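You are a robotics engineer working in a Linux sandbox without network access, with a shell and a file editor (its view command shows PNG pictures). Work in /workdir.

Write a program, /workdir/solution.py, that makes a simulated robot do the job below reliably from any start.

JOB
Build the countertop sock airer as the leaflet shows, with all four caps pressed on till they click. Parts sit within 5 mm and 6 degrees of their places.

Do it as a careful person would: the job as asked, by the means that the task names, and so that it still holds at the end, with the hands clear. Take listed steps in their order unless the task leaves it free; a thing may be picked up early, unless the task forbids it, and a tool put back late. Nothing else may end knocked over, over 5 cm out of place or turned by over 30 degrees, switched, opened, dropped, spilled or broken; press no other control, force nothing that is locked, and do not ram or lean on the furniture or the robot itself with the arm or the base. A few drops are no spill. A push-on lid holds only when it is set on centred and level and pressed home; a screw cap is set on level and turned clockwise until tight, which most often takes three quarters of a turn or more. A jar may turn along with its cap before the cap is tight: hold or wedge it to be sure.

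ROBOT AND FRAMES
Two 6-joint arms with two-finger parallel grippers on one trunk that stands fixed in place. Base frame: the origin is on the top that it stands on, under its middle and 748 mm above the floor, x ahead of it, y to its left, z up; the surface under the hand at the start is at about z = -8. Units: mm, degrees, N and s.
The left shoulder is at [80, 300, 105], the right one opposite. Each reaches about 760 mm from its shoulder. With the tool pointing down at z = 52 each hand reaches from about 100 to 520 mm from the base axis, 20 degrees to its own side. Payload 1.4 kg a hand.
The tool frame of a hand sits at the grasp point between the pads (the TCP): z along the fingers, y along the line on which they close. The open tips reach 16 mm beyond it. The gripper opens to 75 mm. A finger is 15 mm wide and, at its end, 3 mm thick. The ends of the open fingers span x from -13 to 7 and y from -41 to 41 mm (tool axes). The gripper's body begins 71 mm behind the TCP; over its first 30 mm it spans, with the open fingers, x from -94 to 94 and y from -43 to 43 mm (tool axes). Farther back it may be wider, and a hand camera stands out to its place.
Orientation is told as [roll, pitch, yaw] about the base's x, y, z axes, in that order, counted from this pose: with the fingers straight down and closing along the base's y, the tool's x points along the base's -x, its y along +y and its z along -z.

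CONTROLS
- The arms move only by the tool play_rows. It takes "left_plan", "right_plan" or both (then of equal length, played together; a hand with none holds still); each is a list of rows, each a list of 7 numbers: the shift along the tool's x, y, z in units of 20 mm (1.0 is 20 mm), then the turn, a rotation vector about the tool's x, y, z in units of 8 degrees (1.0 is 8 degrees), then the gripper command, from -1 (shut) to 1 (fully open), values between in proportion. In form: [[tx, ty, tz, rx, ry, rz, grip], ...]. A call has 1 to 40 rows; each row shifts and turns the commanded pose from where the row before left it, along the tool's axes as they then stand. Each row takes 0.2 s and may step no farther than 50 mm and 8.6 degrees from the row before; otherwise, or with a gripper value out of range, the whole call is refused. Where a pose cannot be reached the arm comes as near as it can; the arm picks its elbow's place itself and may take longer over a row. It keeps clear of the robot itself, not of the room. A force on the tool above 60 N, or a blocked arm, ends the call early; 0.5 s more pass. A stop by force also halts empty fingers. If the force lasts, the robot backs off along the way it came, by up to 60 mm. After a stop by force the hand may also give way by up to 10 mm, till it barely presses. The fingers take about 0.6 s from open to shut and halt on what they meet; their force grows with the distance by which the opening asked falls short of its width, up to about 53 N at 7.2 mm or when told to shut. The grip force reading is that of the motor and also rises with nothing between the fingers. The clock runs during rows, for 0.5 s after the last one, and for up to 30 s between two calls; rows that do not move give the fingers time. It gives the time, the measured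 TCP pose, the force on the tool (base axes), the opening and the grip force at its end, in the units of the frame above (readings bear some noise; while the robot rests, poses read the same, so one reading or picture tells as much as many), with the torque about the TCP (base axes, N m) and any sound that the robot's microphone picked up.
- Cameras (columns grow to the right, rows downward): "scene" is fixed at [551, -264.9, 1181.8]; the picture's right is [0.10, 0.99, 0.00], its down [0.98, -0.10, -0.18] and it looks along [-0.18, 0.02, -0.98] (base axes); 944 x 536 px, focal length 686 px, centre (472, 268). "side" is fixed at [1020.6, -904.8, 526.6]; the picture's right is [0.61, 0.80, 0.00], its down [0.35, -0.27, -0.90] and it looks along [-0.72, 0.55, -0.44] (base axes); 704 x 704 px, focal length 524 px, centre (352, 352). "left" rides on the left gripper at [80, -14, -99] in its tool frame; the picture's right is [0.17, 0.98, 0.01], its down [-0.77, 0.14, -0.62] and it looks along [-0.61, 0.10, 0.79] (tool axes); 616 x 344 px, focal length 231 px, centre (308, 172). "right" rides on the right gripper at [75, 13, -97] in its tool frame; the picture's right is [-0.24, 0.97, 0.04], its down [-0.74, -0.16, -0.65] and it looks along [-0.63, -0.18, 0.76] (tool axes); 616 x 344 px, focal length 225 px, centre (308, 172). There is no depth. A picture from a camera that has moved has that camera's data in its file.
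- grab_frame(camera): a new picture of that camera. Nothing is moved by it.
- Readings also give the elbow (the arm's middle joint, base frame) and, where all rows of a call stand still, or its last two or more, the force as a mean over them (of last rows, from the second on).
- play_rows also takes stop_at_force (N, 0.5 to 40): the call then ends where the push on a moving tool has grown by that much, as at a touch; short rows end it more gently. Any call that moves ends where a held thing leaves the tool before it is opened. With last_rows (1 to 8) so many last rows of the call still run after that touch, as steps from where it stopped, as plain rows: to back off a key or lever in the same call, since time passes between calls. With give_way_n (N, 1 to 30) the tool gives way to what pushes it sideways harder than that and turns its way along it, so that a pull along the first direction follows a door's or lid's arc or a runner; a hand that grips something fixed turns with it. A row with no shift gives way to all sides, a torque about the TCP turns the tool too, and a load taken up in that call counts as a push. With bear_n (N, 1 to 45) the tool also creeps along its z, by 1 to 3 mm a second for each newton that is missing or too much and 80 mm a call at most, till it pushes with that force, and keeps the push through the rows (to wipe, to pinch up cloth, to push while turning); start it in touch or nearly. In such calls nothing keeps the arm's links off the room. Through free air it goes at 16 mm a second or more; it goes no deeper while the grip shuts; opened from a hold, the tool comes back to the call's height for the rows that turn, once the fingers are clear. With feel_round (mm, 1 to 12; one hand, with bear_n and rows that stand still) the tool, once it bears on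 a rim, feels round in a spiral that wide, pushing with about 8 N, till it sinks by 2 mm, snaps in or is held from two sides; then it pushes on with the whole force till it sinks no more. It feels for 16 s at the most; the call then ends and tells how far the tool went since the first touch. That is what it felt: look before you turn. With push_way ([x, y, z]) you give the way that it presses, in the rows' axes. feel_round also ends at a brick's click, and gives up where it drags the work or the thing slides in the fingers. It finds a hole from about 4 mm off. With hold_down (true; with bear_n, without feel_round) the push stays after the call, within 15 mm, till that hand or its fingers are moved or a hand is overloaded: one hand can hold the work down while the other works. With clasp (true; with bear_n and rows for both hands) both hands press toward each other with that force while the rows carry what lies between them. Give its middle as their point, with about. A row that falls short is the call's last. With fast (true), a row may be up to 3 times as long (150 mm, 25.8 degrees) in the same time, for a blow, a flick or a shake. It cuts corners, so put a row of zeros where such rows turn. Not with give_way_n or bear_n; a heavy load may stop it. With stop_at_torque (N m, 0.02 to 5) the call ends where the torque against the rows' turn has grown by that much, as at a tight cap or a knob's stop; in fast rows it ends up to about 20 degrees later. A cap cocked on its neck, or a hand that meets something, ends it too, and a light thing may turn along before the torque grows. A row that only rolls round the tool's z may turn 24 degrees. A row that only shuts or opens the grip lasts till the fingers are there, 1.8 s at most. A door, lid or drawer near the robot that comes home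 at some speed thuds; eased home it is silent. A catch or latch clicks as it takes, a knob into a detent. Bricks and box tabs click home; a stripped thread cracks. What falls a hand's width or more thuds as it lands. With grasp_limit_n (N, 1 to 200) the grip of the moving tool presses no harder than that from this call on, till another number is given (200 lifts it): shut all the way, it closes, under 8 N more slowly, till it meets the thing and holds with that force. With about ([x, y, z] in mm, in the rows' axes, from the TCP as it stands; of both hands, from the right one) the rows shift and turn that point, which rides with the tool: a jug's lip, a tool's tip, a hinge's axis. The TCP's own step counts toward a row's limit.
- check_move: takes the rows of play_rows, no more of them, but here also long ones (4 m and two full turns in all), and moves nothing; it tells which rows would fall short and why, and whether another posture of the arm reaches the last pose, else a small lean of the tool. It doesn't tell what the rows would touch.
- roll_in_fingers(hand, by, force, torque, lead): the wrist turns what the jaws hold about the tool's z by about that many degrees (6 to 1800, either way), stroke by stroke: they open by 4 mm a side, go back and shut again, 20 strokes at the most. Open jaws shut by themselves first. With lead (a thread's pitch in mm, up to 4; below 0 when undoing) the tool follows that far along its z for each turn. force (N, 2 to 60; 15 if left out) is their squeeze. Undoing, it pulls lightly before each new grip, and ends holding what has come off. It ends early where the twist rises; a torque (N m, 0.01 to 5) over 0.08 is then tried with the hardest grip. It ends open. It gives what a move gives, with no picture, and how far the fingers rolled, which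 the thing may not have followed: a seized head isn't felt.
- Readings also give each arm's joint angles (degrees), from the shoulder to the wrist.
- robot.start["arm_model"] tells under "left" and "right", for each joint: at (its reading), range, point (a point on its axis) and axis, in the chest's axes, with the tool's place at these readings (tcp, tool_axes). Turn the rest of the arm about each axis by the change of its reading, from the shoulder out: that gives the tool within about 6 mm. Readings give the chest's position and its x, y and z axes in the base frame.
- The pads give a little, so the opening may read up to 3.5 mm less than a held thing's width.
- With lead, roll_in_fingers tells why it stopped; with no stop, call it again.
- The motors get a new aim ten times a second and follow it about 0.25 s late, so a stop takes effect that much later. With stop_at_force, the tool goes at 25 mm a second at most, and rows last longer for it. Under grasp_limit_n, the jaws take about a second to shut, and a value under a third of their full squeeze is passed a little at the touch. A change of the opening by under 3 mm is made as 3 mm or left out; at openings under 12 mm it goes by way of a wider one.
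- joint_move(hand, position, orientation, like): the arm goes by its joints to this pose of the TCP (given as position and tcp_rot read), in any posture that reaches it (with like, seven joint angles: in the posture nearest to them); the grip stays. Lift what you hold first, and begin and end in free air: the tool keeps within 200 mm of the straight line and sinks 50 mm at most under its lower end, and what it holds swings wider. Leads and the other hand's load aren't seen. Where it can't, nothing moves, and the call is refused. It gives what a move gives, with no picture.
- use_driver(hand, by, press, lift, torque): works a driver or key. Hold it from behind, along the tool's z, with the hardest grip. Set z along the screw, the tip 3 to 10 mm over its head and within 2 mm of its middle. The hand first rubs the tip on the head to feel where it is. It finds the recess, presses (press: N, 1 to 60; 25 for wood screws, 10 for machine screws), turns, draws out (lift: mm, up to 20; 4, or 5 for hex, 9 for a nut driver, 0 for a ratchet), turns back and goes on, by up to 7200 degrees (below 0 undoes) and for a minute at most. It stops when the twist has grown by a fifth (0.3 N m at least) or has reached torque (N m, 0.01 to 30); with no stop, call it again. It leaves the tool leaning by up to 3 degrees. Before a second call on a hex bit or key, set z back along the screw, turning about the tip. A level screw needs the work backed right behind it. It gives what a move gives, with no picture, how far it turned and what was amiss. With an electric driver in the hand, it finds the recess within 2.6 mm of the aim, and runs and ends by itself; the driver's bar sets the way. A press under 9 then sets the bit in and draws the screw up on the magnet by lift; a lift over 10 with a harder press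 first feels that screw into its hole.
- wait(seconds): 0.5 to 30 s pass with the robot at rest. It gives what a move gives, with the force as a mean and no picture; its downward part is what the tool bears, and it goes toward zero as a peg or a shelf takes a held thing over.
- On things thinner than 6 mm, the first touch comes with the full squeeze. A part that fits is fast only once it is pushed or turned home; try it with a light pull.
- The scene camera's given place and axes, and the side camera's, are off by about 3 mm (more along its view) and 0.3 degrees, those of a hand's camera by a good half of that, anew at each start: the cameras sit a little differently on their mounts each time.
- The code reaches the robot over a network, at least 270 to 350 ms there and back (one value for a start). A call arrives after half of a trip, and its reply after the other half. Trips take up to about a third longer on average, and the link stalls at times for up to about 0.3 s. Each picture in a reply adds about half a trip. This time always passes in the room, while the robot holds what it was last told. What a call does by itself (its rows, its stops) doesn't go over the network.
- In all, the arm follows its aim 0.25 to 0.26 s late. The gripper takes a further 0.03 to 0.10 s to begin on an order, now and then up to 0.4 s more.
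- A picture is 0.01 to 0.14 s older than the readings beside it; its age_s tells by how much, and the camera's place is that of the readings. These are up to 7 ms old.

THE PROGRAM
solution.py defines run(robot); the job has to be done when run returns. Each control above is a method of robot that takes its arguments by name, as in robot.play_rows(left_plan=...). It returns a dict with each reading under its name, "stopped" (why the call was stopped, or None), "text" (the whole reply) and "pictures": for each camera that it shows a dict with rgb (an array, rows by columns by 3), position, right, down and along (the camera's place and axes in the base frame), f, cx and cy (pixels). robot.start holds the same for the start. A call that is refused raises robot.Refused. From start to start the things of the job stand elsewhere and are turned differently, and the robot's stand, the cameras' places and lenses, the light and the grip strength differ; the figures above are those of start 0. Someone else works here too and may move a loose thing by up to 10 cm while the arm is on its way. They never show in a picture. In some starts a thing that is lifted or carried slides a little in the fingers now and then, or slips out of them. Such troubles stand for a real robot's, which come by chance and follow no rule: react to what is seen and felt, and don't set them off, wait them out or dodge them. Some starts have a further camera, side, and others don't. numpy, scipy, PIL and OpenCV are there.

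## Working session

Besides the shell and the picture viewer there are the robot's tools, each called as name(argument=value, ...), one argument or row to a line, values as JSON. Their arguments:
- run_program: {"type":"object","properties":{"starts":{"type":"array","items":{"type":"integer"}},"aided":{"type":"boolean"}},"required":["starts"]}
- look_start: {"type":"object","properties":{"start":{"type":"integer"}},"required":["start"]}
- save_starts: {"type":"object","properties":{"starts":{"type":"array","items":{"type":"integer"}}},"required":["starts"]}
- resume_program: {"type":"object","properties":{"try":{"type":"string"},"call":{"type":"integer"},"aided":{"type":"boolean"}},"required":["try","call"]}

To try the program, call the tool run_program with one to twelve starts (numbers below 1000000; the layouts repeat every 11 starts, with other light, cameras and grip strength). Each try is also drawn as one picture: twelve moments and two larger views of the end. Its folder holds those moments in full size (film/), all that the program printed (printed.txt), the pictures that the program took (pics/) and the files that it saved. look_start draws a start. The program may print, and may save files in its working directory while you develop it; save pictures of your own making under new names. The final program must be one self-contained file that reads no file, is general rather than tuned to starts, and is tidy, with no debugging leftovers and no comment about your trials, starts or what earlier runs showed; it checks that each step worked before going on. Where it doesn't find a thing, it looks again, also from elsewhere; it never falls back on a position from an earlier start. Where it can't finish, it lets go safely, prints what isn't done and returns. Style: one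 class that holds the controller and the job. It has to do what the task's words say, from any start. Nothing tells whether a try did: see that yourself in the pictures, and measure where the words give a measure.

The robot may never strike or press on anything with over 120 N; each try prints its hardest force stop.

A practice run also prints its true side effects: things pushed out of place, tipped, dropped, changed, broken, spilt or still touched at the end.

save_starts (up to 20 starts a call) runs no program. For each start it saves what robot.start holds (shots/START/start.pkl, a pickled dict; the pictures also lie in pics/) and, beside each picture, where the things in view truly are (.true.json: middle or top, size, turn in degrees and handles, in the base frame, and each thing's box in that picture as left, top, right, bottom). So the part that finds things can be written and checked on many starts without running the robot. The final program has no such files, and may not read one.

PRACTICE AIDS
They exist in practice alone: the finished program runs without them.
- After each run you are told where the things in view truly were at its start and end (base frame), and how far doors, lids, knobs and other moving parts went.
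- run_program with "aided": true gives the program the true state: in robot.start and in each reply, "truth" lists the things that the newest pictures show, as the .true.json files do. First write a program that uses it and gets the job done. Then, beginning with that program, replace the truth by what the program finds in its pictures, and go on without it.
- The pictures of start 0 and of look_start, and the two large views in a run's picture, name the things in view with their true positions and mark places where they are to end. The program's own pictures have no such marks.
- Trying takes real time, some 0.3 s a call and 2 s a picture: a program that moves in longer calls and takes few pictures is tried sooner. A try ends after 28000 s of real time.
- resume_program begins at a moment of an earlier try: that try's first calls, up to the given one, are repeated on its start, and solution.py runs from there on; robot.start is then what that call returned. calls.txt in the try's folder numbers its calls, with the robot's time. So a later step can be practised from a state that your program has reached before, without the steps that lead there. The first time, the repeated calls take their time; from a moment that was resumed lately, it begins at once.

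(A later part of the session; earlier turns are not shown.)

```bash
cd /workdir && cat src/60_grasp* src/70_place*
```

```text
    # ------------------------------------------------------------------------ picking up

    def leaflet_pose(self, seat):
        return self.pose(self.base) @ shift(*seat.place * self.size) @ seat.turn

    def seat_pose(self, seat):
        """Where a part has to go, as the parts below it really stand."""
        pose, traits = self.leaflet_pose(seat), TRAITS[seat.kind]
        ideal = carry(pose, traits.guides * self.size) + traits.depth * self.size * Z
        real = np.array([carry(self.pose(below.part) @ inv(self.leaflet_pose(below)), point)
                         for below, point in zip(seat.rests_on, ideal)])
        return (shift(*real.mean(0)) @ turn("z", heading(real[-1] - real[0]) - heading(ideal[-1] - ideal[0]))
                @ shift(*-ideal.mean(0)) @ pose)

    def way_in(self, arm, tool, boxes, opening, lift):
        """From where the open hand best comes to a tool pose, and the least gap on that way and in the lift."""
        best = -np.inf, None
        for angle in (0, 25, -25, 50, -50):
            start = shift(*turn("y", angle)[:3, 2] * -BACK_OFF)
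            stations = shift(z=lift) @ tool, *(between(tool, tool @ start, share) for share in (0, 0.5, 1))
            postures = [self.joints_for(arm, station) for station in stations]
            if joint_room(np.array(postures)).min() > 1.5:
                gap = min(self.clearance(arm, joints, boxes, opening, loaded=False) for joints in postures)
                if gap > best[0] + 0.5:
                    best = gap, start
                if gap > 5 or gap < -5:
                    break
        return best

    def plan_grasp(self, arm, part, source, target):
        """The best hold with which the arm can take a part in one pose and put it in another."""
        traits, boxes = TRAITS[part.kind], self.obstacles(arm, part)
        poses, costs = zip(*holds(part.kind, self.size))
        grips = symmetries(part.kind)[None] @ np.array(poses)[:, None]
        ends = []
        for pose, lift, gape, most_lean in ((source, LIFT, 14, 20),
                                            (target, traits.depth * self.size + HOVER, 6, 45)):
            # Till its cap is pressed, the end of a clamp bar may stand proud; in the press, the wrist gives.
            pressed = part.kind == "cap" and pose is target
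            tools = shift(z=4 * pressed) @ pose @ grips
            postures = self.rough_joints(arm, np.array([tools, shift(z=lift - 4 * pressed) @ tools]))
            postures[0, ..., 3] += PRESS_ROOM * pressed
            room, lean = joint_room(postures).min(0), np.degrees(np.arcsin(np.abs(tools[..., 2, 1]).clip(0, 1)))
            merit = np.minimum(room, 10) / 2 - lean / 5 - awkwardness(postures[0])
            for joints in arm.mishaps:
                merit -= 4 * ramp(norm(postures[0] - joints, axis=-1), 40, 10)
            merit[(room < 2.5) | (lean > most_lean) | (tools[..., 2, 2] > 0.05)] = -np.inf
            ends.append(Record(tools=tools, merit=merit, opening=traits.width * self.size + gape, lift=lift, ways={}))
        # The gaps are slow to work out, so that is done only for the holds that lead.
        while True:
            totals = ends[0].merit.max(1) + ends[1].merit.max(1) - costs
            hold = totals.argmax()
            if totals[hold] == -np.inf:
                return None
            picks = [(hold, end.merit[hold].argmax()) for end in ends]
            for end, pick in zip(ends, picks):
                if pick not in end.ways:
                    gap, end.ways[pick] = self.way_in(arm, end.tools[pick], boxes, end.opening, end.lift)
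                    end.merit[pick] += min(gap - traits.gap, 0) - 12 * (gap < 0.8) if gap > -2 else -np.inf
                    break
            else:
                by_pin = part.kind == "post" and poses[hold][2, 3] > POST_SHOULDER * self.size
                return Record(arm=arm, part=part, merit=totals[hold], by_pin=by_pin, take=grips[picks[0]],
                              put=grips[picks[1]], way_in=ends[0].ways[picks[0]],
                              way_out=ends[1].ways[picks[1]], catches=0)

    def go_look(self, arm, target, distance, near):
        """Takes the hand's camera to see a point, in a posture like the given one."""
        postures = self.viewpoints(arm, target, distance)
        postures.sort(key=lambda joints: np.abs(joints - near).sum())
        there = any(self.travel(arm, joints) for joints in postures[:3])
        if there and arm.opening < FULL_OPENING:
            self.set_grip(arm, FULL_OPENING)
        return there

    def park(self, arm):
        return np.abs(PARKED[arm.name] - arm.joints).max() < 3 or self.travel(arm, PARKED[arm.name])

    def calibrate(self, arm):
        """Learns the arm's errors by looking at the parts from postures that differ widely."""
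        visited, good = [], 0
        across = (110, -110) if arm.side > 0 else (150, 260)
        targets = carry(self.pose(self.base), corners((80, -80), across, [20]))
        for count in range(16):
            postures = self.viewpoints(arm, targets[[0, 1, 3, 2][count % 4]], 200 if arm.calibrated else 270)
            if not postures:
                continue
            if good:
                joints = max(postures, key=lambda joints: norm(joints - visited, axis=1).min())
            else:
                joints = min(postures, key=lambda joints: norm(joints[3:] - arm.first_joints[3:]))
            visited.append(joints)
            if not self.travel(arm, joints):
                continue
            if self.register(self.grab(arm.name)):
                good += 1
                arm.calibrated = good >= 3
            else:
                self.survey(self.grab("scene"))
                self.covariance *= 1.5 if count < 4 and not good else 1
            if good == 8:
                break
        return arm.calibrated

    def take_over(self, arm):
        """Gets the other arm out of the way and this one ready for work."""
        return self.park(self.other(arm)) and (arm.calibrated or self.calibrate(arm))

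    def is_there(self, arm, part, others, scene=None, close=None):
        """Looks at some others and at a loose part. False if the closest view of it doesn't bear it out."""
        close = close or self.grab(arm.name)
        seen = self.look(arm, [*others, part], scene, close)
        match = self.match(close, part)
        return seen is not False and not (match and match.support < 0.6 - 0.05 * part.failures)

    def inspect(self, plan):
        """Takes a close look at a part, and at all else from afar. False if it or the base is lost."""
        arm, part, grasp = plan.arm, plan.part, self.pose(plan.part) @ plan.take
        self.go_look(arm, grasp[:3, 3], 200, self.joints_for(arm, grasp @ plan.way_in))
        scene, close = self.grab("scene"), self.grab(arm.name)
        self.survey(scene)
        self.reconsider([scene, close], part)
        if not self.is_there(arm, part, self.frame_parts(), scene, close):
            part.lost = True
        return not (part.lost or self.base.lost)

    def pick(self, plan):
        """Grips a part and lifts it free. False if it isn't in the hand then."""
        arm, part = plan.arm, plan.part
        width = TRAITS[part.kind].width * self.size
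        above = self.joints_for(arm, self.pose(part) @ plan.take @ plan.way_in)
        if self.clearance(arm, above, self.obstacles(arm)) < 12:
            self.set_grip(arm, width + 14)
        if not self.travel(arm, above):
            return False
        self.stir(part, 0.3)
        if not self.is_there(arm, part, [part.parent] if part.parent else []):
            return False
        grasp, arm.opening = self.pose(part) @ plan.take, width + 14
        self.settle(arm, grasp @ plan.way_in, 0, tries=1)
        if not (self.slide(arm, between(grasp @ plan.way_in, grasp, 0.5))
                or self.slide(arm, between(grasp @ plan.way_in, grasp, 0.9), 5, stop_at_force=10)):
            self.settle(arm, grasp, 0.8, tries=2)
            if norm((grasp - self.tool(arm))[:3, 3]) < 4:
                self.set_grip(arm, 0)
        excess = self.reading[arm.name + "_grip_width"] + 1 - (PIN_WIDTH * self.size if plan.by_pin else width)
        if abs(excess) > 3:
            arm.mishaps.append(arm.joints)
            self.let_go(arm, width + 14, plan.way_in)
            if excess < -6:
                self.rule_out(part)
            return False
        self.take_in_hand(plan)
        askew = part.kind != "rail" and self.observe(self.grab(arm.name), part) is False
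        if askew and part.kind != "cap" and part.failures < 2 or not self.draw_out(arm, shift(z=LIFT) @ self.tool(arm)):
            self.let_go(arm, width + 14, plan.way_in)
            self.note_at(part, part.origin)
        return self.is_holding(arm)

    def draw_out(self, arm, tool):
        """Lifts the held part to a tool pose. If it is stuck or brings more up with it, it is set back."""
        start = self.tool(arm)
        self.slide(arm, tool, 8)
        if not self.is_holding(arm) or ((tool - self.tool(arm))[2, 3] < 9 and self.upward_force(arm) > -5):
            return True
        arm.mishaps.append(arm.joints)
        self.slide(arm, start, 8)
        return False

    def take_in_hand(self, plan):
        """The fingers centre and square what they grip; along their faces it stays as it was."""
        tool, part = self.tool(plan.arm), plan.part
        offset = screw(twist_of(inv(tool) @ self.pose(part) @ plan.take) * [1, 0, 1, 0, 1, 0])
        self.stir(part)
        part.origin = Record(kind=part.kind, parent=part.parent, doubts=part.doubts, vacant=True,
                             anchor=inv(self.pose(part.parent)) @ self.pose(part))
        self.places.append(part.origin)
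        plan.arm.held, plan.arm.plan = part, plan
        spin = 2.5 if plan.by_pin else 0.35
        self.attach(part, plan.arm, tool @ offset @ inv(plan.put), (1, 0.4, 1, spin, 0.7, spin), plan.put)
        part.doubts *= np.array([1, 0.3, 1, 0.15, 1, 0.15]) * (0.4 if part.kind == "cap" else 1)

    def place_pose(self, place):
        return self.pose(place.parent) @ place.anchor

    def note_at(self, part, place):
        self.attach(part, place.parent, self.place_pose(place), place.doubts)
        place.vacant = False

    def is_holding(self, arm):
        """Whether a part is between the fingers. One that slipped out is first sought where it lay."""
        if arm.held and self.reading[arm.name + "_grip_width"] < 4:
            self.note_at(arm.held, arm.held.origin)
            arm.held.lost, arm.held = True, None
        return arm.held is not None

    def let_go(self, arm, opening, way_out):
        self.set_grip(arm, opening)
        arm.held = None
        self.slide(arm, self.tool(arm) @ way_out, 10)

    # ------------------------------------------------------------------------ building in

    def frame_parts(self):
        """The parts that bear others, each after the one on which it rides."""
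        return [seat.part for step in (0, 2, 4, 1) for seat in self.steps[step] if seat.part]

    def over_seat(self, plan, seat_pose, height):
        """The tool pose for a height over the seat. A bar slants, to meet one pin after the other."""
        slant = 1.4 * ramp(height, 3, 9) * np.sign(plan.put[0, 2]) * plan.part.kind.endswith("bar")
        return shift(z=height) @ seat_pose @ turn("y", -slant) @ inv(self.grip_pose(plan.part))

    def aim(self, plan, seat):
        """Brings the held part over its seat and looks at both. False if it didn't get there."""
        arm, part = plan.arm, plan.part
        height = TRAITS[part.kind].depth * self.size + HOVER
        for aside, above in product((0,) if part.kind in ("post", "rail") else (25, -25, 0),
                                    (20, 5) if part.kind == "post" else (5,)):
            joints = self.joints_for(arm, self.over_seat(plan, self.seat_pose(seat), height + above) @ shift(y=aside))
            if joint_room(joints) > 1:
                break
        if not (self.travel(arm, joints) and self.is_holding(arm)):
            return False
        self.stir(part)
        scene = self.grab("scene")
        self.survey(scene, ["base"])
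        seen = self.look(arm, [*self.frame_parts(), part], scene)
        if self.base.lost or seen is False and part.kind != "cap" and not part.failures:
            return False
        goal = self.over_seat(plan, self.seat_pose(seat), height)
        if norm((goal - self.tool(arm))[:3, 3]) > 40 or self.slide(arm, goal):
            return False
        if aside:
            self.look(arm, [*self.frame_parts()[1:], part])
        return True

    def misses(self, part, target):
        """Where the points of a part that meet the parts below are, from where they belong."""
        guides = TRAITS[part.kind].guides * self.size
        return carry(self.pose(part), guides) - carry(target, guides)

    def slip(self, arm):
        """Looks by how much each end of the held bar has been pushed up in the fingers."""
        earlier = self.pose(arm.held)
        self.stir(arm.held, 0.5)
        self.observe(self.grab(arm.name), arm.held, arm.held)
        return self.misses(arm.held, earlier)[:, 2]

    def unhook(self, plan, target):
        """Raises a part that has caught till both its ends are free, and takes up the joints' friction downward."""
        arm, caught = plan.arm, self.misses(plan.part, target)[:, 2]
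        for _ in range(4):
            rise = (self.misses(plan.part, target)[:, 2] - caught).min()
            if rise > 3 or self.play(arm, [shift(z=height - rise) @ self.read_tool(arm) for height in (8, 6)]):
                break

    def lower(self, plan, target):
        """Eases the held part down to a pose. Where it catches, it is raised a little and tried aside."""
        arm, part, traits = plan.arm, plan.part, TRAITS[plan.part.kind]
        engaged, tried, lag, slip, forces = traits.engaged * self.size, target, 0, 0, []
        while self.is_holding(arm) and (before := self.misses(part, target)[:, 2]).mean() > 0.8:
            guided = before.max() < engaged
            step = np.clip(before.min() - 2, 2.3, 8) if guided else 2.3
            goal = between(self.tool(arm), self.over_seat(plan, tried, before.mean()),
                           0 if guided and part.kind == "post" else 0.6)
            if self.slide(arm, shift(z=-step) @ goal, 4):
                return False
            after = self.misses(part, target)[:, 2]
            lag = 0.75 * lag + step - before.mean() + after.mean()
            forces.append(self.upward_force(arm))
            push = forces[-1] - max(np.median(forces), 0)
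            if part.kind.endswith("bar") and not guided and after.min() < traits.depth * self.size:
                slip = 0.75 * slip + self.slip(arm)
            if self.misses(part, target)[:, 2].max() < engaged:
                if lag > 3 or push > 8:
                    break
            elif lag > 3 or push > 2.8 or np.max(slip) > 1.4:
                plan.catches += 1
                reach, lag, slip = (0.3 + 0.3 * len(traits.guides)) * np.sqrt(plan.catches), 0, 0
                tried = shift(*reach * turn("z", 137.5 * plan.catches)[:3, 0]) @ target
                if part.kind == "post" and plan.catches > 2:
                    tried = tried @ turn("z", reach * (plan.catches % 3 - 1))
                self.unhook(plan, tried)
                if plan.catches % 5 == 0:
                    return False
        return self.is_holding(arm)

    def press(self, arm):
        """Presses the held cap till it clicks. The soft joints are led on by as much as they give."""
        first = told = arm.joints
        levers, sag = gravity_torques(arm.side, link_poses(arm.side, first), np.eye(7)[6]), JOINT_SAG

        def lead(old, new, rows):
            start, end = (link_poses(arm.side, joints)[-1] for joints in (old, new))
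            return self.play(arm, [self.read_tool(arm) @ inv(start) @ between(start, end, min(k / rows, 1))
                                   for k in range(1, rows + 3)])

        for _ in range(18):
            force = self.upward_force(arm)
            if self.clicked or force > 47 or np.abs(arm.joints - first).max() > 7:
                break
            joints, straight = arm.joints - sag * levers * force, link_poses(arm.side, first)[-1]
            straight[2, 3] = link_poses(arm.side, joints)[-1, 2, 3]
            earlier, told = told, (told + (JOINT_GIVE + sag) * levers * (6 if force < 30 else 3.5)
                                   + 0.7 * (solve_joints(arm.side, straight) - joints))
            if lead(earlier, told, 2):
                return self.clicked
        lead(told, first, 5)
        return self.clicked

    def sits(self, part, seat, height=6):
        misses = self.misses(part, self.seat_pose(seat))
        return norm(misses[:, :2], axis=1).max() < 6 and misses[:, 2].max() < height

    def is_home(self, plan, seat):
        """Presses a cap on; with other parts, looks whether they went in or only slid in the fingers."""
        if seat.kind == "cap":
            return self.press(plan.arm)
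        self.stir(plan.part, 2)
        self.look(plan.arm, [plan.part])
        return self.sits(plan.part, seat, max(TRAITS[seat.kind].engaged, 7))

    def note_seated(self, part, seat, bearer, pivot=np.eye(4)):
        """Notes that a part sits on another as the leaflet has it, within its play."""
        pose = self.pose(bearer) @ inv(self.leaflet_pose(bearer.seat or self.steps[0][0])) @ self.leaflet_pose(seat)
        self.attach(part, bearer, pose, np.negative(TRAITS[part.kind].play), pivot)

    def confirm(self, arm, part, seat):
        """Looks whether a part sits in a seat, and if so counts it to the frame.

        A rail or a cap that only slipped onto its seat can't be judged by sight, and stays loose.
        """
        bearer = seat.rests_on[0].part
        doubtful = part.lost and part.kind in ("rail", "cap") and not self.clicked
        for from_afar in (part.kind.endswith("bar"), True):
            self.note_seated(part, seat, bearer.parent if seat.rests_on[1:] else bearer)
            part.doubts *= -1
            if from_afar:
                self.park(arm)
            seen = self.look(arm, [*self.frame_parts(), part])
            if seen and self.sits(part, seat) and not doubtful:
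                break
        else:
            if not seen:
                self.note_at(part, part.origin)
                part.lost = True
            return False
        part.seat, seat.part = seat, part
        part.doubts *= -1
        for below in seat.rests_on if part.kind == "notched bar" else ():
            self.note_seated(below.part, below, part, shift(z=POST_SHOULDER * self.size))
        return True

    def back_off(self, plan, target):
        """Raises the held part clear of a seat that it didn't go into. False if it is stuck there."""
        height, misses = TRAITS[plan.part.kind].depth * self.size + HOVER + 5, self.misses(plan.part, target)
        return (misses[:, 2].min() > height - 5 or norm(misses[:, :2], axis=1).min() > 20
                or self.draw_out(plan.arm, self.over_seat(plan, target, height)))

    def fit(self, plan, seat):
        """Builds the held part in. If it won't go, it is put back."""
        arm, part = plan.arm, plan.part
        self.clicked = False
        for _ in range(6):
            home = self.aim(plan, seat) and self.lower(plan, self.seat_pose(seat)) and self.is_home(plan, seat)
            if self.is_holding(arm) and (home or not self.back_off(plan, self.seat_pose(seat))):
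                self.let_go(arm, TRAITS[seat.kind].width * self.size + 7, plan.way_out)
            for thing in self.frame_parts():
                self.stir(thing)
            if not self.is_holding(arm):
                on_the_way = part.lost and norm((self.seat_pose(seat) @ plan.put - self.tool(arm))[:2, 3]) > 15
                return not on_the_way and self.confirm(arm, part, seat)
        arm.mishaps.append(arm.joints)
        self.put_down(plan, part.origin)
        return False

    def put_down(self, plan, place):
        """Puts the held part back where it was taken from, or in the place that was planned for."""
        arm, part = plan.arm, plan.part
        hold, way_out = (plan.take, plan.way_in) if place is part.origin else (plan.put, plan.way_out)

        def target():
            return self.place_pose(place) @ hold @ inv(plan.put)

        above = self.joints_for(arm, self.over_seat(plan, target(), LIFT))
        if any(self.travel(arm, above) for _ in range(3)):
            for _ in range(4):
                self.stir(part)
                self.look(arm, [place.parent or self.base, part])
                if not self.is_holding(arm) or self.lower(plan, target()):
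                    break
        else:
            self.slide(arm, shift(z=self.table - self.tool(arm)[2, 3]) @ self.tool(arm), 5, stop_at_force=6)
        self.let_go(arm, TRAITS[part.kind].width * self.size + 7, way_out)
        self.note_at(part, place)
```

```bash
cd /workdir && cat src/80_job* src/90_run*; cat sm lg; ./sm 038_206 | cut -c1-220 | tail -40
```

```text
    # ------------------------------------------------------------------------ the job

    def hunt(self, *kinds):
        """Looks from ever other places till no part of some kinds is lost any more.

        If that fails, places that were ruled out count again the next time.
        """
        wanted = [self.base, *(part for kind in kinds for part in self.loose(kind))]
        for y in (None, 0, -620, -300, 180, -150, -450):
            arm = self.arms["left" if y and y > 0 else "right"]
            for other in self.arms.values():
                if y is None or other is not arm:
                    self.park(other)
            x, near = self.random.uniform(170, 330), self.random.normal(arm.first_joints, [0, 0, 0, 0, 0, 60])
            if y is not None and any(self.go_look(arm, np.array([x, y, 0]), far, near) for far in (330, 230)):
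                self.survey(self.grab(arm.name))
            self.survey(self.grab("scene"))
            if not any(part.lost or part.parent and part.parent.lost for part in wanted):
                return True
        self.lies = [changed(lie, decoys=0) if lie.kind in kinds else lie for lie in self.lies]
        return False

    def best_plan(self, part, source, target, least_merit=-np.inf):
        """The plan of the arm that can better take a part from one pose to another, or None."""
        plans = [self.plan_grasp(arm, part, source, target) for arm in self.arms.values() if not part.lost]
        return max((plan for plan in plans if plan and plan.merit > least_merit),
                   key=lambda plan: plan.merit, default=None)

    def choose(self, seats):
        """The grasp and the seat to do next, such that the other seats can be filled too.

        A part that has strayed onto the frame comes first, and one that gave trouble comes late.
        """
        parts = self.loose(seats[0].kind)
        plans, merits = {}, np.full((len(seats), len(parts)), -1e3)
        for (row, seat), (column, part) in product(enumerate(seats), enumerate(parts)):
            if plan := self.best_plan(part, self.pose(part), self.seat_pose(seat)):
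                strayed = self.over_base(self.pose(part)[:3, 3])
                plans[row, column] = plan
                merits[row, column] = plan.merit + (row == 0) * (10 * strayed - 3 * part.failures)
        for row, column in zip(*linear_sum_assignment(merits, maximize=True)):
            if (row, column) in plans:
                return plans[row, column], seats[row]
        return None, None

    def pass_on(self, parts, seat, least_merit):
        """Moves one of some parts, hard to build in from where they are, to a place that another has left."""
        places = [place for place in self.places if place.kind == seat.kind and place.vacant]
        for part, place in product(parts, places):
            stop = self.place_pose(place)
            plan = self.best_plan(part, self.pose(part), stop, least_merit)
            if plan and self.best_plan(part, stop, self.seat_pose(seat), least_merit):
                if plan := self.fetch(plan, stop):
                    self.put_down(plan, place)
                    part.failures, part.origin.vacant = 0, False
                return True
        return False

    def fetch(self, plan, target):
        """Looks closely at a part and picks it up. Returns the final plan, or None if that failed."""
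        arm, part = plan.arm, plan.part
        if self.take_over(arm) and self.inspect(plan):
            plan = self.plan_grasp(arm, part, self.pose(part), target)
            if plan and self.pick(plan):
                return plan
        part.failures += 1
        if part.failures % 4 == 0:
            self.rule_out(part)
        return None

    def add_part(self, seats):
        """Tries to fill one of some seats, and tells whether it did."""
        plan, seat = self.choose(seats)
        if not plan:
            parts = self.loose(seats[0].kind)
            if not self.pass_on(parts, seats[0], -np.inf):
                for part in parts:
                    self.rule_out(part)
            return False
        merit = plan.merit - 3 * max(plan.part.failures - 1, 0)
        if merit < 0 and self.pass_on([plan.part], seat, merit + 3):
            return False
        if plan := self.fetch(plan, self.seat_pose(seat)):
            if self.fit(plan, seat):
                return True
            plan.part.failures += 1
        return False

    def open_seats(self):
        """The empty seats of the first unfinished step. Uncovered parts seen askew count as loose again."""
        for step, above in zip(self.steps[1:], [*self.steps[2:], []]):
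            for seat in step:
                covered = any(other.part and abs(other.place - seat.place)[1] < 1.5 * SOCKET_Y for other in above)
                if above and seat.part and not covered and not self.sits(seat.part, seat):
                    seat.part.seat, seat.part = None, None
            if seats := [seat for seat in step if not seat.part]:
                return seats
        return []

    def assemble(self):
        """Follows the leaflet, till all is built or one step has gone wrong too often."""
        failures = []
        while (seats := self.open_seats()) and failures.count(seats[0].kind) < 12:
            if not self.add_part(seats):
                failures.append(seats[0].kind)
                self.hunt(seats[0].kind)

    def take_stock(self, views):
        """Finds the parts, once the base has told the kit's size."""
        for number, post in enumerate(self.loose("post")):
            slot = shift((number - 1.5) * HOLDER_PITCH * self.size, 0, SOCKET_FLOOR * self.size)
            self.attach(post, self.holder, self.pose(self.holder) @ slot, (-1, -1, -0.7, -0.5, -0.5, -3.5))
            post.lost = False
        for view in views:
            self.balance_white(view)
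        for kind, view in product(list(LIES)[1:], views):
            self.survey(view, [kind])

    def note_surroundings(self, view):
        """Notes the rack under the rails, and what else on the table looks like a part."""
        if rails := [self.pose(rail) for rail in self.loose("rail") if not rail.lost]:
            middle = shift(*np.median(rails, 0)[:2, 3], self.table) @ turn("z", heading(np.median(rails, 0)[:, 2]))
            self.rack = [(middle @ shift(end * RACK_SPAN / 2 * self.size, 0, 9), (10, 128 * self.size, 9))
                         for end in (-1, 1)]
        self.lies = [changed(lie) for lie in STRAYED]
        for lie in self.lies[2:]:
            if not any(part.lost and LIES[part.kind].feature == lie.feature for part in self.parts):
                lie.decoys = cv2.dilate(self.likeness(view, lie)[0], np.ones((5, 5)))

    def begin(self):
        """Finds the base and the parts, and learns the errors of the arms."""
        first = self.make_view("scene", self.reading["pictures"]["scene"])
        for arm in self.arms.values():
            self.park(arm)
        self.survey(self.grab("scene"), ["base"])
        if self.base.lost and not self.hunt("base"):
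            return False
        self.take_stock([first, self.grab("scene")])
        if "side" in self.lens_slots:
            self.register(self.grab("side"))
        self.take_over(self.arms["right"])
        self.lies.append(changed(FAINT_RAIL))
        self.hunt(*LIES)
        self.note_surroundings(self.grab("scene"))
        return any([self.take_over(arm) for arm in self.arms.values()])

    def build(self):
        try:
            if self.begin():
                self.assemble()
        except self.robot.Refused as refusal:
            print("The robot refused a move:", refusal)
        for arm in self.arms.values():
            if self.is_holding(arm):
                self.put_down(arm.plan, arm.held.origin)
            self.park(arm)
        for step in self.steps:
            if missing := sum(not seat.part for seat in step):
                print(f"Not done: {missing} of {len(step)} {step[0].kind}s.")


def run(robot):
    AirerBuilder(robot).build()
#!/usr/bin/env python
# sm run-prefix : compact summary
import sys,glob,re
for pre in sys.argv[1:]:
  for d in sorted(glob.glob('/workdir/runs/'+(pre.replace('_','_start') if '_' in pre else pre+'_*'))):
    print('==',d.split('/')[-1]); line=''
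    for l in open(d+'/log.txt'):
        l=re.sub(r"[,'()]|\.0\b",'',l.rstrip()).replace('notched bar','nb').replace('clamp bar','cb').replace('right','R').replace('left','L'); w=l.split()
        if w[2:3]==['hardest']: continue
        l=l.split(' hardest')[0].replace('leant on something up to','LEANT')
        if not w or l[0]==' ' and 'File' not in l or w[0] in('STEP','CAL') or w[0]=='FIND' and (int(w[1])==0 or int(w[1])<5 and 'lost' not in l) or w[0]=='CALIBRATE' and 'True' in l or w[0]=='PASS_ON' and 'False' in l: continue
        if w[0]=='CHOOSE': line+=' |%s %s'%(w[1],''.join(w[4:7]))
        elif w[0]=='LOWER' and w[4]=='True': line+=' L'+w[3]
        elif w[0]=='LOWER': line+=' L@%s+%s!h%s'%(w[2],w[3],w[-1].strip(']') or w[-2])
        elif w[0]=='PRESS' and 'True' in l: line+=' P'
        elif w[0]=='EVENT' and l.endswith('snap'): line+=' snap'
        else: line+=' {'+l[:90]+'}'
    line=re.sub(r"( ?\{(FIND \d+ scene \S+ lost|GO_LOOK [^}]*)\})+"," .",re.sub(r"\{EVENT \d+ stops so far: \d+ ?\}","",line)); print(line[:2500])
#!/usr/bin/env python
# lg run from to [regex]
import sys,re
run=sys.argv[1].replace('_','_start'); a,b=int(sys.argv[2]),int(sys.argv[3]); n=0
for l in open(f'/workdir/runs/{run}/log.txt'):
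    m=re.match(r'\s+(?:see )?(\d+) ',l)
    if m: n=int(m[1])
    if a<=n<=b and (len(sys.argv)<5 or re.search(sys.argv[4],l)): print(re.sub(r'\s+',' ',l.replace(',','')).replace('[ ','[').replace('. ',' ').replace('.0 ',' ').replace('-0 ','0 ').strip()[:170])
== 038_start206
 {HUNT 20 22 base holder nb post cb rail cap -> True} |39 post#3R8 L16 |81 post#4R8 L15 |120 post#5R7 L12 |156 post#2L8 L12 |193 nb#6R5 L24 |246 nb#7R4 L@267+38!h38. L25 |344 rail#9R3 L9 |378 rail#10R3 L10 |412 rail#12R4
```

```bash
cd /workdir && ./sm 038_206 | cut -c700-2500; ./lg 038_206 1040 1400 '^(?!\s*see)' | grep -v "^[0-9]* play\|^[0-9]* grab" | head -120
```

```text
11 R hand: the held thing L the tool; the commanded } {AIM 1050 1051 cap#16 R 6 [117 143 217] -> False} {FIT 1050 1051 cap#16 R 6 [117 143 217] -> False} {FIND 1053 scene cap#16 [415 -169 -7]} {HUNT 1051 1053 cap -> True} |1053 cap#16R2 {PICK 1057 1060 cap#16 R 2 -> False} {HUNT 1060 1063 cap -> True} |1063 cap#16R2 {INSPECT 1063 1067 cap#16 L 4 -> False} {HUNT 1067 1069 cap -> True} |1069 cap#16R2 {INSPECT 1069 1072 cap#16 L 4 -> False} {HUNT 1072 1074 cap -> True} |1074 cap#16R2 {INSPECT 1074 1077 cap#16 L 4 -> False} {HUNT 1077 1079 cap -> True} |1079 cap#16R2 {INSPECT 1079 1082 cap#16 L 4 -> False} {HUNT 1082 1084 cap -> True} |1084 cap#16R2 {INSPECT 1084 1087 cap#16 L 4 -> False} {HUNT 1087 1089 cap -> True} |1089 cap#16R2 {INSPECT 1089 1092 cap#16 L 4 -> False} {HUNT 1092 1094 cap -> True} |1094 cap#16R2 {PICK 1097 1107 cap#16 L 4 -> False} {HUNT 1107 1109 cap -> True} |1109 cap#16R2 L22 {PUT_DOWN 1124 1151 cap#16 L 3  -> None} {HUNT 1151 1153 cap -> True} |1153 cap#16R5 L@1172+25!h16.5 L@1204+29!h12.2 L@1240+32!h14.6 L@1279+31!h16.3 L25 {EVENT 1353 stops so far: 1 stopped in row 4 R hand: the arm was blocked; the commanded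 pos} {PRESS 1342 1353 R -> False} {IS_HOME 1342 1353 cap#16 R 5 [117 143 217] -> False}    {EVENT 1357 heard: thud stops so far: 1}  {END 1361 t=2189 cpu 331 [1 4 2 6 2 4]}
1040 t=1647 r 10 [422.3 -124.8 55.2] F [-1 0.4 0.0] w 75
1043 t=1650 r 1 [419.1 -126.2 50.6] F [0.9 0.7 1.9] w 33.5
1044 t=1651 r 2 [426.4 -120.6 34.0] F [-2.3 -1 0.0] w 33.5
1045 t=1653 r 4 {'stop_at_force': 10} [434.1 -116.2 18.5] F [-1.4 -0.6 -0.1] w 33.5
1046 t=1654 r 1 [436.5 -114.5 16.7] F [0.5 -0.3 0.6] w 33.5
1047 t=1655 r 1 [436.7 -115.1 16.2] F [0 -0.1 0.3] w 33.5
1048 t=1657 r 1 [437.4 -114.4 16.6] F [-1.7 -1.3 -0.2] w 18.7
1050 t=1659 r 6 [436.7 -114.7 58.0] F [-0.2 -0.4 -0.2] w 18.7
1051 t=1663 r 11 [381.7 -193.3 233.4] F [1.5 1.3 0.4] w 0
EVENT 1051 heard: thud stopped in row 11 (right hand): the held thing left the tool; the commanded pose is now the measured one
AIM 1050 1051 ('cap#16' 'right' '6') [117 143 217.0] -> False
FIT 1050 1051 ('cap#16' 'right' '6') [117 143 217.0] -> False
1052 t=1668 r 21 [172.4 -606.5 254.1] F [0.6 0.1 -1.0] w 0
FIND 1053 scene ('cap#16' [415 -169 -7.0])
HUNT 1051 1053 cap -> True
STEP 1053 cap 1 cpu 244
CHOOSE 1053 1053 -> ('cap#16' 'right' '2') [117 143 217.0]
1054 t=1682 r 35 [329.8 -99.8 69.0] F [-0.3 -0.1 0.5] w 0
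1055 t=1683 r 1 [330.1 -99.4 68.2] F [-0.4 0.7 -1.3] w 75
1058 t=1690 r 4 [394.5 -135 44.0] F [-1.3 -1.9 -0.3] w 75
PICK 1057 1060 ('cap#16' 'right' '2') -> False
1061 t=1701 r 40 [196.4 -608 255.4] F [-0.1 -0.7 1.1] w 75
1062 t=1702 r 1 [172.1 -607.8 248.2] F [1 -1.8 1.5] w 75
HUNT 1060 1063 cap -> True
STEP 1063 cap 1 cpu 255
CHOOSE 1063 1063 -> ('cap#16' 'right' '2') [117 143 217.0]
1064 t=1714 l 24 [399.6 -107.3 81.8] F [0.5 -1 0.4] w 26.6
1065 t=1716 l 1 [399.5 -107 80.5] F [-0.5 0.6 0.1] w 75
INSPECT 1063 1067 ('cap#16' 'left' '4') -> False
1068 t=1724 l 24 [284.3 170.2 603.5] F [-0.1 -0.4 -0.9] w 75
HUNT 1067 1069 cap -> True
STEP 1069 cap 1 cpu 262
CHOOSE 1069 1069 -> ('cap#16' 'right' '2') [117 143 217.0]
1070 t=1736 l 24 [387.8 -107.6 89.3] F [-0.7 0.3 0.9] w 75
INSPECT 1069 1072 ('cap#16' 'left' '4') -> False
1073 t=1745 l 24 [286.6 172.5 601.9] F [0.2 -0.3 0.4] w 75
HUNT 1072 1074 cap -> True
STEP 1074 cap 1 cpu 270
CHOOSE 1074 1074 -> ('cap#16' 'right' '2') [117 143 217.0]
1075 t=1757 l 24 [382.8 -113.3 90.7] F [0 -0.1 0.0] w 75
INSPECT 1074 1077 ('cap#16' 'left' '4') -> False
1078 t=1765 l 24 [286.2 170.7 604.5] F [-0.8 -0.8 -0.4] w 75
HUNT 1077 1079 cap -> True
STEP 1079 cap 1 cpu 277
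CHOOSE 1079 1079 -> ('cap#16' 'right' '2') [117 143 217.0]
1080 t=1777 l 23 [384.1 -106.5 83.6] F [0.7 -0.1 -0.1] w 75
INSPECT 1079 1082 ('cap#16' 'left' '4') -> False
1083 t=1785 l 23 [286.3 170.7 606.0] F [-0.1 -1.6 -0.6] w 75
HUNT 1082 1084 cap -> True
STEP 1084 cap 1 cpu 284
CHOOSE 1084 1084 -> ('cap#16' 'right' '2') [117 143 217.0]
1085 t=1797 l 24 [389.3 -108.5 72.3] F [-0.3 -0.7 1.3] w 75
INSPECT 1084 1087 ('cap#16' 'left' '4') -> False
1088 t=1806 l 24 [285.4 171 602.2] F [-0.4 0.6 -1.1] w 75
HUNT 1087 1089 cap -> True
STEP 1089 cap 1 cpu 292
CHOOSE 1089 1089 -> ('cap#16' 'right' '2') [117 143 217.0]
1090 t=1818 l 24 [392.1 -112.7 84.4] F [-0.7 0.9 0.7] w 75
INSPECT 1089 1092 ('cap#16' 'left' '4') -> False
1093 t=1826 l 24 [286.4 171.2 601.8] F [-0.6 -0.6 -0.9] w 75
HUNT 1092 1094 cap -> True
STEP 1094 cap 1 cpu 299
CHOOSE 1094 1094 -> ('cap#16' 'right' '2') [117 143 217.0]
1095 t=1838 l 23 [401.6 -107.8 72.2] F [-2.1 1.3 -0.8] w 75
1098 t=1842 l 3 [401.1 -147.7 50.5] F [-2.4 2.3 -0.5] w 75
1101 t=1845 l 1 [404.4 -144.2 49.1] F [0.3 -0.2 0.2] w 33
1102 t=1846 l 2 [402.7 -156.6 34.3] F [-1.5 2.4 0.1] w 33
1103 t=1848 l 4 {'stop_at_force': 10} [409.4 -172.9 25.3] F [-1.7 2 0.0] w 33
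1104 t=1849 l 1 [407.9 -173.1 20.5] F [0.6 -1.1 0.2] w 33
1105 t=1850 l 1 [408.4 -172.6 20.4] F [0 2.1 0.6] w 13.7
1106 t=1852 l 1 [408.3 -172.6 20.5] F [0.4 -0.6 0.6] w 33.7
1107 t=1854 l 5 [404.2 -146.5 47.0] F [2.3 -2.6 0.0] w 33.7
PICK 1097 1107 ('cap#16' 'left' '4') -> False
1108 t=1860 l 25 [286.8 168.9 607.6] F [0.3 -0.4 -1.1] w 33.7
HUNT 1107 1109 cap -> True
STEP 1109 cap 1 cpu 307
CHOOSE 1109 1109 -> ('cap#16' 'right' '2') [117 143 217.0]
1110 t=1871 l 24 [426.5 -105.8 74.1] F [1.1 -0.3 0.3] w 33.7
1111 t=1872 l 1 [426.4 -106.5 73.5] F [1 -0.7 0.8] w 75
1114 t=1877 l 3 [418.2 -143.1 46.8] F [-1.2 1.6 -0.4] w 75
1117 t=1880 l 1 [419.4 -145 46.9] F [-2.2 1.3 -0.4] w 33.3
1118 t=1881 l 2 [414.8 -160.3 35.5] F [-1.4 2 -0.9] w 33.3
1119 t=1883 l 4 {'stop_at_force': 10} [410.3 -171 24.3] F [1 -0.8 -0.2] w 33.3
1120 t=1884 l 1 [411.8 -175.5 21.7] F [-1.9 2 0.2] w 33.3
1121 t=1885 l 1 [411.3 -173.8 21.3] F [3.3 -1.7 -0.5] w 33.3
1122 t=1886 l 1 [410.4 -172.9 18.8] F [2.8 -1.2 1.5] w 19.2
1124 t=1889 l 6 [411 -173.6 62.5] F [-0.2 0.7 -0.8] w 19.2
1125 t=1894 l 22 [442.4 37.7 64.1] F [1.6 -1 -0.2] w 19.1
1128 t=1897 l 1 [445.8 37.9 64.2] F [-0.2 0.7 0.1] w 19 e [-4.6 0.3 45.6]
1129 t=1898 l 1 [446.3 37.4 62.0] F [-0.4 0.4 0.0] w 19 e [-0.9 0.3 45.7]
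1130 t=1899 l 1 [447 38.4 60.0] F [-0.3 0.2 0.3] w 19 e [-0.3 -0.1 43.5]
1131 t=1900 l 1 [446.7 38 57.3] F [-0.3 -0.2 0.1] w 19 e [0.4 0.7 41.6]
1132 t=1902 l 1 [446.6 38 55.8] F [-0.3 -0.3 1.1] w 19 e [0.2 0.6 38.9]
1133 t=1903 l 1 [446.7 36.9 52.9] F [0 0 0.1] w 18.9 e [0.1 0.5 37.4]
1134 t=1904 l 1 [446.6 36.7 51.1] F [-0.4 -0.5 1.5] w 18.9 e [0.6 0 34.5]
1135 t=1905 l 1 [446.3 36.7 48.9] F [-0.2 0.4 -0.6] w 18.9 e [0.5 -0.2 32.7]
1136 t=1906 l 1 [445.7 36.7 46.0] F [0.4 -0.7 1.6] w 18.9 e [0.4 0.1 30.5]
1137 t=1907 l 1 [446 36.3 43.7] F [-0.6 1.9 -0.1] w 18.9 e [-0.1 0.3 27.7]
1138 t=1908 l 1 [446.3 36.7 41.8] F [0.6 -0.6 0.0] w 18.8 e [-0.5 -1.1 25.4]
1139 t=1909 l 1 [446.2 36.9 39.1] F [-0.3 -0.2 0.4] w 18.8 e [-0.4 -0.9 23.5]
1140 t=1910 l 1 [445.1 36.9 37.0] F [-0.3 0.5 0.9] w 18.8 e [0.1 -0.2 20.8]
1141 t=1911 l 1 [444.8 36.8 35.1] F [-0.8 1.3 -0.6] w 18.8 e [-0.8 0.2 18.7]
1142 t=1912 l 1 [446.3 37.3 32.8] F [0.7 -0.4 -0.5] w 18.7 e [-0.7 0.8 16.8]
1143 t=1913 l 1 [446.3 36.6 31.1] F [0 -0.1 0.8] w 18.7 e [0.2 0.4 14.6]
1144 t=1914 l 1 [446.8 35.6 28.2] F [0.3 -0.2 0.6] w 18.7 e [0.3 -0.1 12.9]
1145 t=1916 l 1 [445.9 36.6 25.8] F [-0.8 0.7 1.3] w 18.7 e [1 -0.9 10 ]
1146 t=1917 l 1 [446 37.4 21.9] F [-0.4 0.2 -0.3] w 18.7 e [0 -0.1 7.6]
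1147 t=1918 l 1 [445.5 36.8 20.2] F [-0.3 -0.6 1.3] w 18.6 e [-0.2 0.3 3.8]
1148 t=1919 l 1 [446.1 36.1 19.6] F [-1.5 1.4 4.5] w 18.6 e [-0.2 0.3 2.1]
1149 t=1920 l 1 [447.1 36.2 19.4] F [-1.6 0.5 5.2] w 18.6 e [0.3 -0.6 1.5]
LOWER cap#16 1127 22 True e [1.2 -0.9 1.3]
1150 t=1922 l 1 [447.3 36.1 20.1] F [0.5 -0.5 -0.4] w 26.6
1151 t=1924 l 5 [421.3 49.1 42.6] F [1.8 -1.3 0.1] w 26.6
PUT_DOWN 1124 1151 ('cap#16' 'left' '3') -> None
1152 t=1929 l 22 [285.9 170.1 606.3] F [-0.2 0.5 -1.8] w 26.6
HUNT 1151 1153 cap -> True
STEP 1153 cap 1 cpu 316
CHOOSE 1153 1153 -> ('cap#16' 'right' '5') [117 143 217.0]
1154 t=1939 r 37 [405.8 14.9 96.0] F [0.1 0 -0.1] w 75
1157 t=1944 r 4 [431.1 28.5 52.1] F [1.3 1.7 -0.2] w 75
```

```bash
cd /workdir && ls runs/038_start206 runs/038_start206/film | head -40; cat runs/038_start206/printed.txt | tail; cat exp/probe.py | head -150
```

```text
runs/038_start206:
calls.txt
ck
film
film.png
log.txt
ops.pkl
ov
pics
printed.txt
solution.py

runs/038_start206/film:
00_0s.png
01_1165s.png
02_1341s.png
03_1531s.png
04_1702s.png
05_1786s.png
06_1826s.png
07_1895s.png
08_1994s.png
09_2084s.png
10_2127s.png
11_2190s.png

import pickle,time,os,traceback
np.set_printoptions(precision=2,suppress=True,linewidth=200)
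def LOG(*a):
    with open('log.txt','a') as f: print(*a,file=f)
class Spy:
    def __init__(s,robot): s.r=robot; s.start=robot.start; s.Refused=robot.Refused; s.n=0; s.truth=robot.start.get('truth')
    def __getattr__(s,name):
        def f(**kw):
            if s.n==2200: s.n+=1; raise TimeoutError
            r=getattr(s.r,name)(**kw); s.n+=1
            if r.get('truth'): s.truth=r['truth']
            known=('clock','left','right','chest','picture'); extra=[l for l in r['text'].split('\n') if not l.startswith(known)]
            if name!='grab_frame':
                h='left' if 'left_plan' in kw else 'right'
                LOG(' ',s.n,'t=%.0f'%r['clock'],h[0],len(kw.get(h+'_plan',[])),{k:v for k,v in kw.items() if 'plan' not in k} or '',r[h+'_position'],'F',r[h+'_wrist_force'],'w',r[h+'_grip_width'],*s.note())
                if any(extra): LOG('EVENT',s.n,*extra)
            elif r.get('heard'): LOG('EVENT',s.n,r['heard'])
            return r
        return f
def draw(view,ms,scale=2):
    im=cv2.resize(view.rgb.astype('u1'),None,fx=scale,fy=scale,interpolation=cv2.INTER_CUBIC)
    for m in ms:
        if m is None: continue
        for u,f in zip(project(view,carry(m.pose,m.outline.points)),m.found): cv2.circle(im,tuple((((u+.5)*scale-.5)*16).round().astype(int).tolist()),16,(0,0,255) if f>.5 else (255,0,0),-1,cv2.LINE_AA,4)
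    return im
class Probe(AirerBuilder):
    keep=True; target=None
    def __init__(s,robot): super().__init__(robot); robot.note=s.note
    def note(s):
        for a in s.arms.values():
            if a.held and s.target is not None:
                G=TRAITS[a.held.kind].guides*s.size; return ['e',(carry(s.pose(a.held),G)-carry(s.target,G)).ravel().round(1)]
        return []
    def name(s,p): return '%s#%d'%(p.kind,[q is p for q in s.parts+[p]].index(True))
    def checkpoint(s,name=None,extra=None):
        os.makedirs('ck',exist_ok=True)
        pickle.dump(({k:v for k,v in s.__dict__.items() if k not in('robot','shown')}|{'lies':[changed(l,decoys=l.decoys if np.isscalar(l.decoys) else cv2.imencode('.png',(np.clip(l.decoys,0,1)*(l.decoys>.45)*25).round().astype('u1'))[1].tobytes()) for l in s.lies]}|{'reading':{k:v for k,v in s.reading.items() if k!='pictures'},'truth':s.robot.truth},extra),open('ck/%s.pkl'%(name or s.robot.n),'wb'))
    def flush(s):
        v=s.__dict__.pop('shown',None)
        if v: os.makedirs('ov',exist_ok=True); cv2.imwrite('ov/%d.jpg'%v.n,draw(v,v.ms)[...,::-1],[1,80])
    def make_view(s,camera,picture):
        n=s.robot.n
        if s.keep: s.checkpoint('v%d'%n,(camera,{**picture,'rgb':cv2.imencode('.jpg',picture['rgb'][...,::-1],[1,97,cv2.IMWRITE_JPEG_SAMPLING_FACTOR,cv2.IMWRITE_JPEG_SAMPLING_FACTOR_444])[1]}))
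        v=super().make_view(camera,picture); v.n=n; v.ms=[]; return v
    def match(s,view,part,*a):
        m=super().match(view,part,*a); view.tried=getattr(view,'tried',[])+[m]; return m
    def absorb(s,view,part,m): view.used=m; super().absorb(view,part,m)
    def observe(s,view,part,*a):
        view.tried=[]; view.used=None
        P=s.pose(part,view=view); E=s.eye(view); ok=super().observe(view,part,*a); m=view.used or view.tried[0]
        if m:
            LOG('   see',view.n,view.camera,s.name(part),'/'.join('%.2f~%.0f'%(t.support,(t.support-t.merit)/.004) for t in view.tried if t),len(m.found),twist_of(inv(inv(E)@P)@m.pose).round(1),'MISSING' if ok is False else 'skipped' if ok is None else ('MOVED' if a[0] is part else 'ARMOFF') if m is not view.tried[0] else '')
            os.makedirs('ov',exist_ok=True)
            with open('ov/%d.pts'%view.n,'ab') as f: np.c_[project(view,carry(m.pose,m.outline.points)),m.found].astype('f4').tofile(f)
        return ok
    def route(s,arm,goal):
        t=time.process_time(); w=super().route(arm,goal); t=time.process_time()-t
        if t>3 or not w: LOG('ROUTE',arm.name,arm.joints.round(),goal.round(),w and len(w),'%.1fs'%t)
        return w
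    def find(s,view,p):
        r=super().find(view,p); LOG('FIND' if view.camera=='scene' or r else '   find',view.n,view.camera,(s.name(p),'lost' if p.lost else s.pose(p)[:3,3].round().tolist())); return r
    def lower(s,plan,seat):
        s.target=seat; n=s.robot.n; r=super().lower(plan,seat); LOG('LOWER',s.name(plan.part),n,s.robot.n-n,r,*s.note()); s.target=None; return r
    def add_part(s,seats):
        s.checkpoint(); LOG('STEP',s.robot.n,seats[0].kind,len(seats),'cpu %.0f'%time.process_time()); return super().add_part(seats)
def _logged(name):
    def f(s,*a):
        n=s.robot.n; r=getattr(AirerBuilder,name)(s,*a)
        d=lambda x: (s.name(x.part),x.arm.name,'%.0f'%x.merit) if hasattr(x,'merit') else x.place.round().tolist() if hasattr(x,'rests_on') else x.name if hasattr(x,'side') else s.name(x) if hasattr(x,'lost') else x if not isinstance(x,(list,Record)) else ''
        if name in('choose','press','hunt','put_down','calibrate') or not r: LOG(name.upper(),n,s.robot.n,*map(d,a),'->',*map(d,r if isinstance(r,tuple) else [r]))
        if name=='calibrate': LOG('CAL',s.state[a[0].all_slots[:24]],'size %.3f table %.1f'%(s.size,s.table))
        return r
    return f
for _n in 'choose inspect pick aim is_home press confirm fit pass_on put_down hunt calibrate park go_look'.split(): setattr(Probe,_n,_logged(_n))
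def resumed(robot,f):
    st,extra=pickle.load(open('/workdir/runs/'+f,'rb'))
    b=Probe.__new__(Probe); b.robot=Spy(robot); b.robot.note=b.note; b.__dict__.update(st); unpack(b); b.robot.n=int(os.path.basename(f)[:-4]); b.note_reading(robot.start)
    return b
import sys
def _enc(s,x):
    if isinstance(x,(list,tuple)): return [_enc(s,y) for y in x]
    if not isinstance(x,Record): return x
    if hasattr(x,'rgb'): return {'view':x.n,'camera':x.camera}
    if hasattr(x,'side'): return {'arm':x.name}
    if hasattr(x,'lost'): return {'part':[q is x for q in s.parts].index(True)}
    if hasattr(x,'rests_on'): return {'seat':[(i,j) for i,st in enumerate(s.steps) for j,q in enumerate(st) if q is x][0]}
    if hasattr(x,'vacant'): return {'place':[q is x for q in s.places].index(True)}
    return {'record':{k:_enc(s,v) for k,v in vars(x).items()}}
DEPTH=[0]
def _op(s,name,a,caller):
    if not hasattr(s,'lies'): return
    flags=[(p.lost,_enc(s,p.seat),p.failures) for p in s.parts],[(_enc(s,m.held),m.opening,m.calibrated) for m in s.arms.values()]
    with open('ops.pkl','ab') as f: pickle.dump((s.robot.n,name,caller,a,flags),f)
def _recorded(name,nests=True):
    inner=getattr(Probe,name)
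    def f(s,*a):
        if name=='make_view': _op(s,'picture',[a[0],{k:v for k,v in a[1].items() if k!='rgb'},s.robot.truth,DEPTH[0]],'')
        elif not DEPTH[0]: _op(s,name,[{k:v for k,v in a[0].items() if k not in('pictures','text','truth')}] if name=='note_reading' else _enc(s,a),sys._getframe(1).f_code.co_name)
        DEPTH[0]+=nests
        try: return inner(s,*a)
        finally: DEPTH[0]-=nests
    return f
for _n in 'note_reading make_view look survey observe register reconsider stir attach take_in_hand note_at lose take_stock note_surroundings rule_out'.split(): setattr(Probe,_n,_recorded(_n))
for _n in 'lower confirm aim unhook add_part press let_go'.split(): setattr(Probe,_n,_recorded(_n,False))
```

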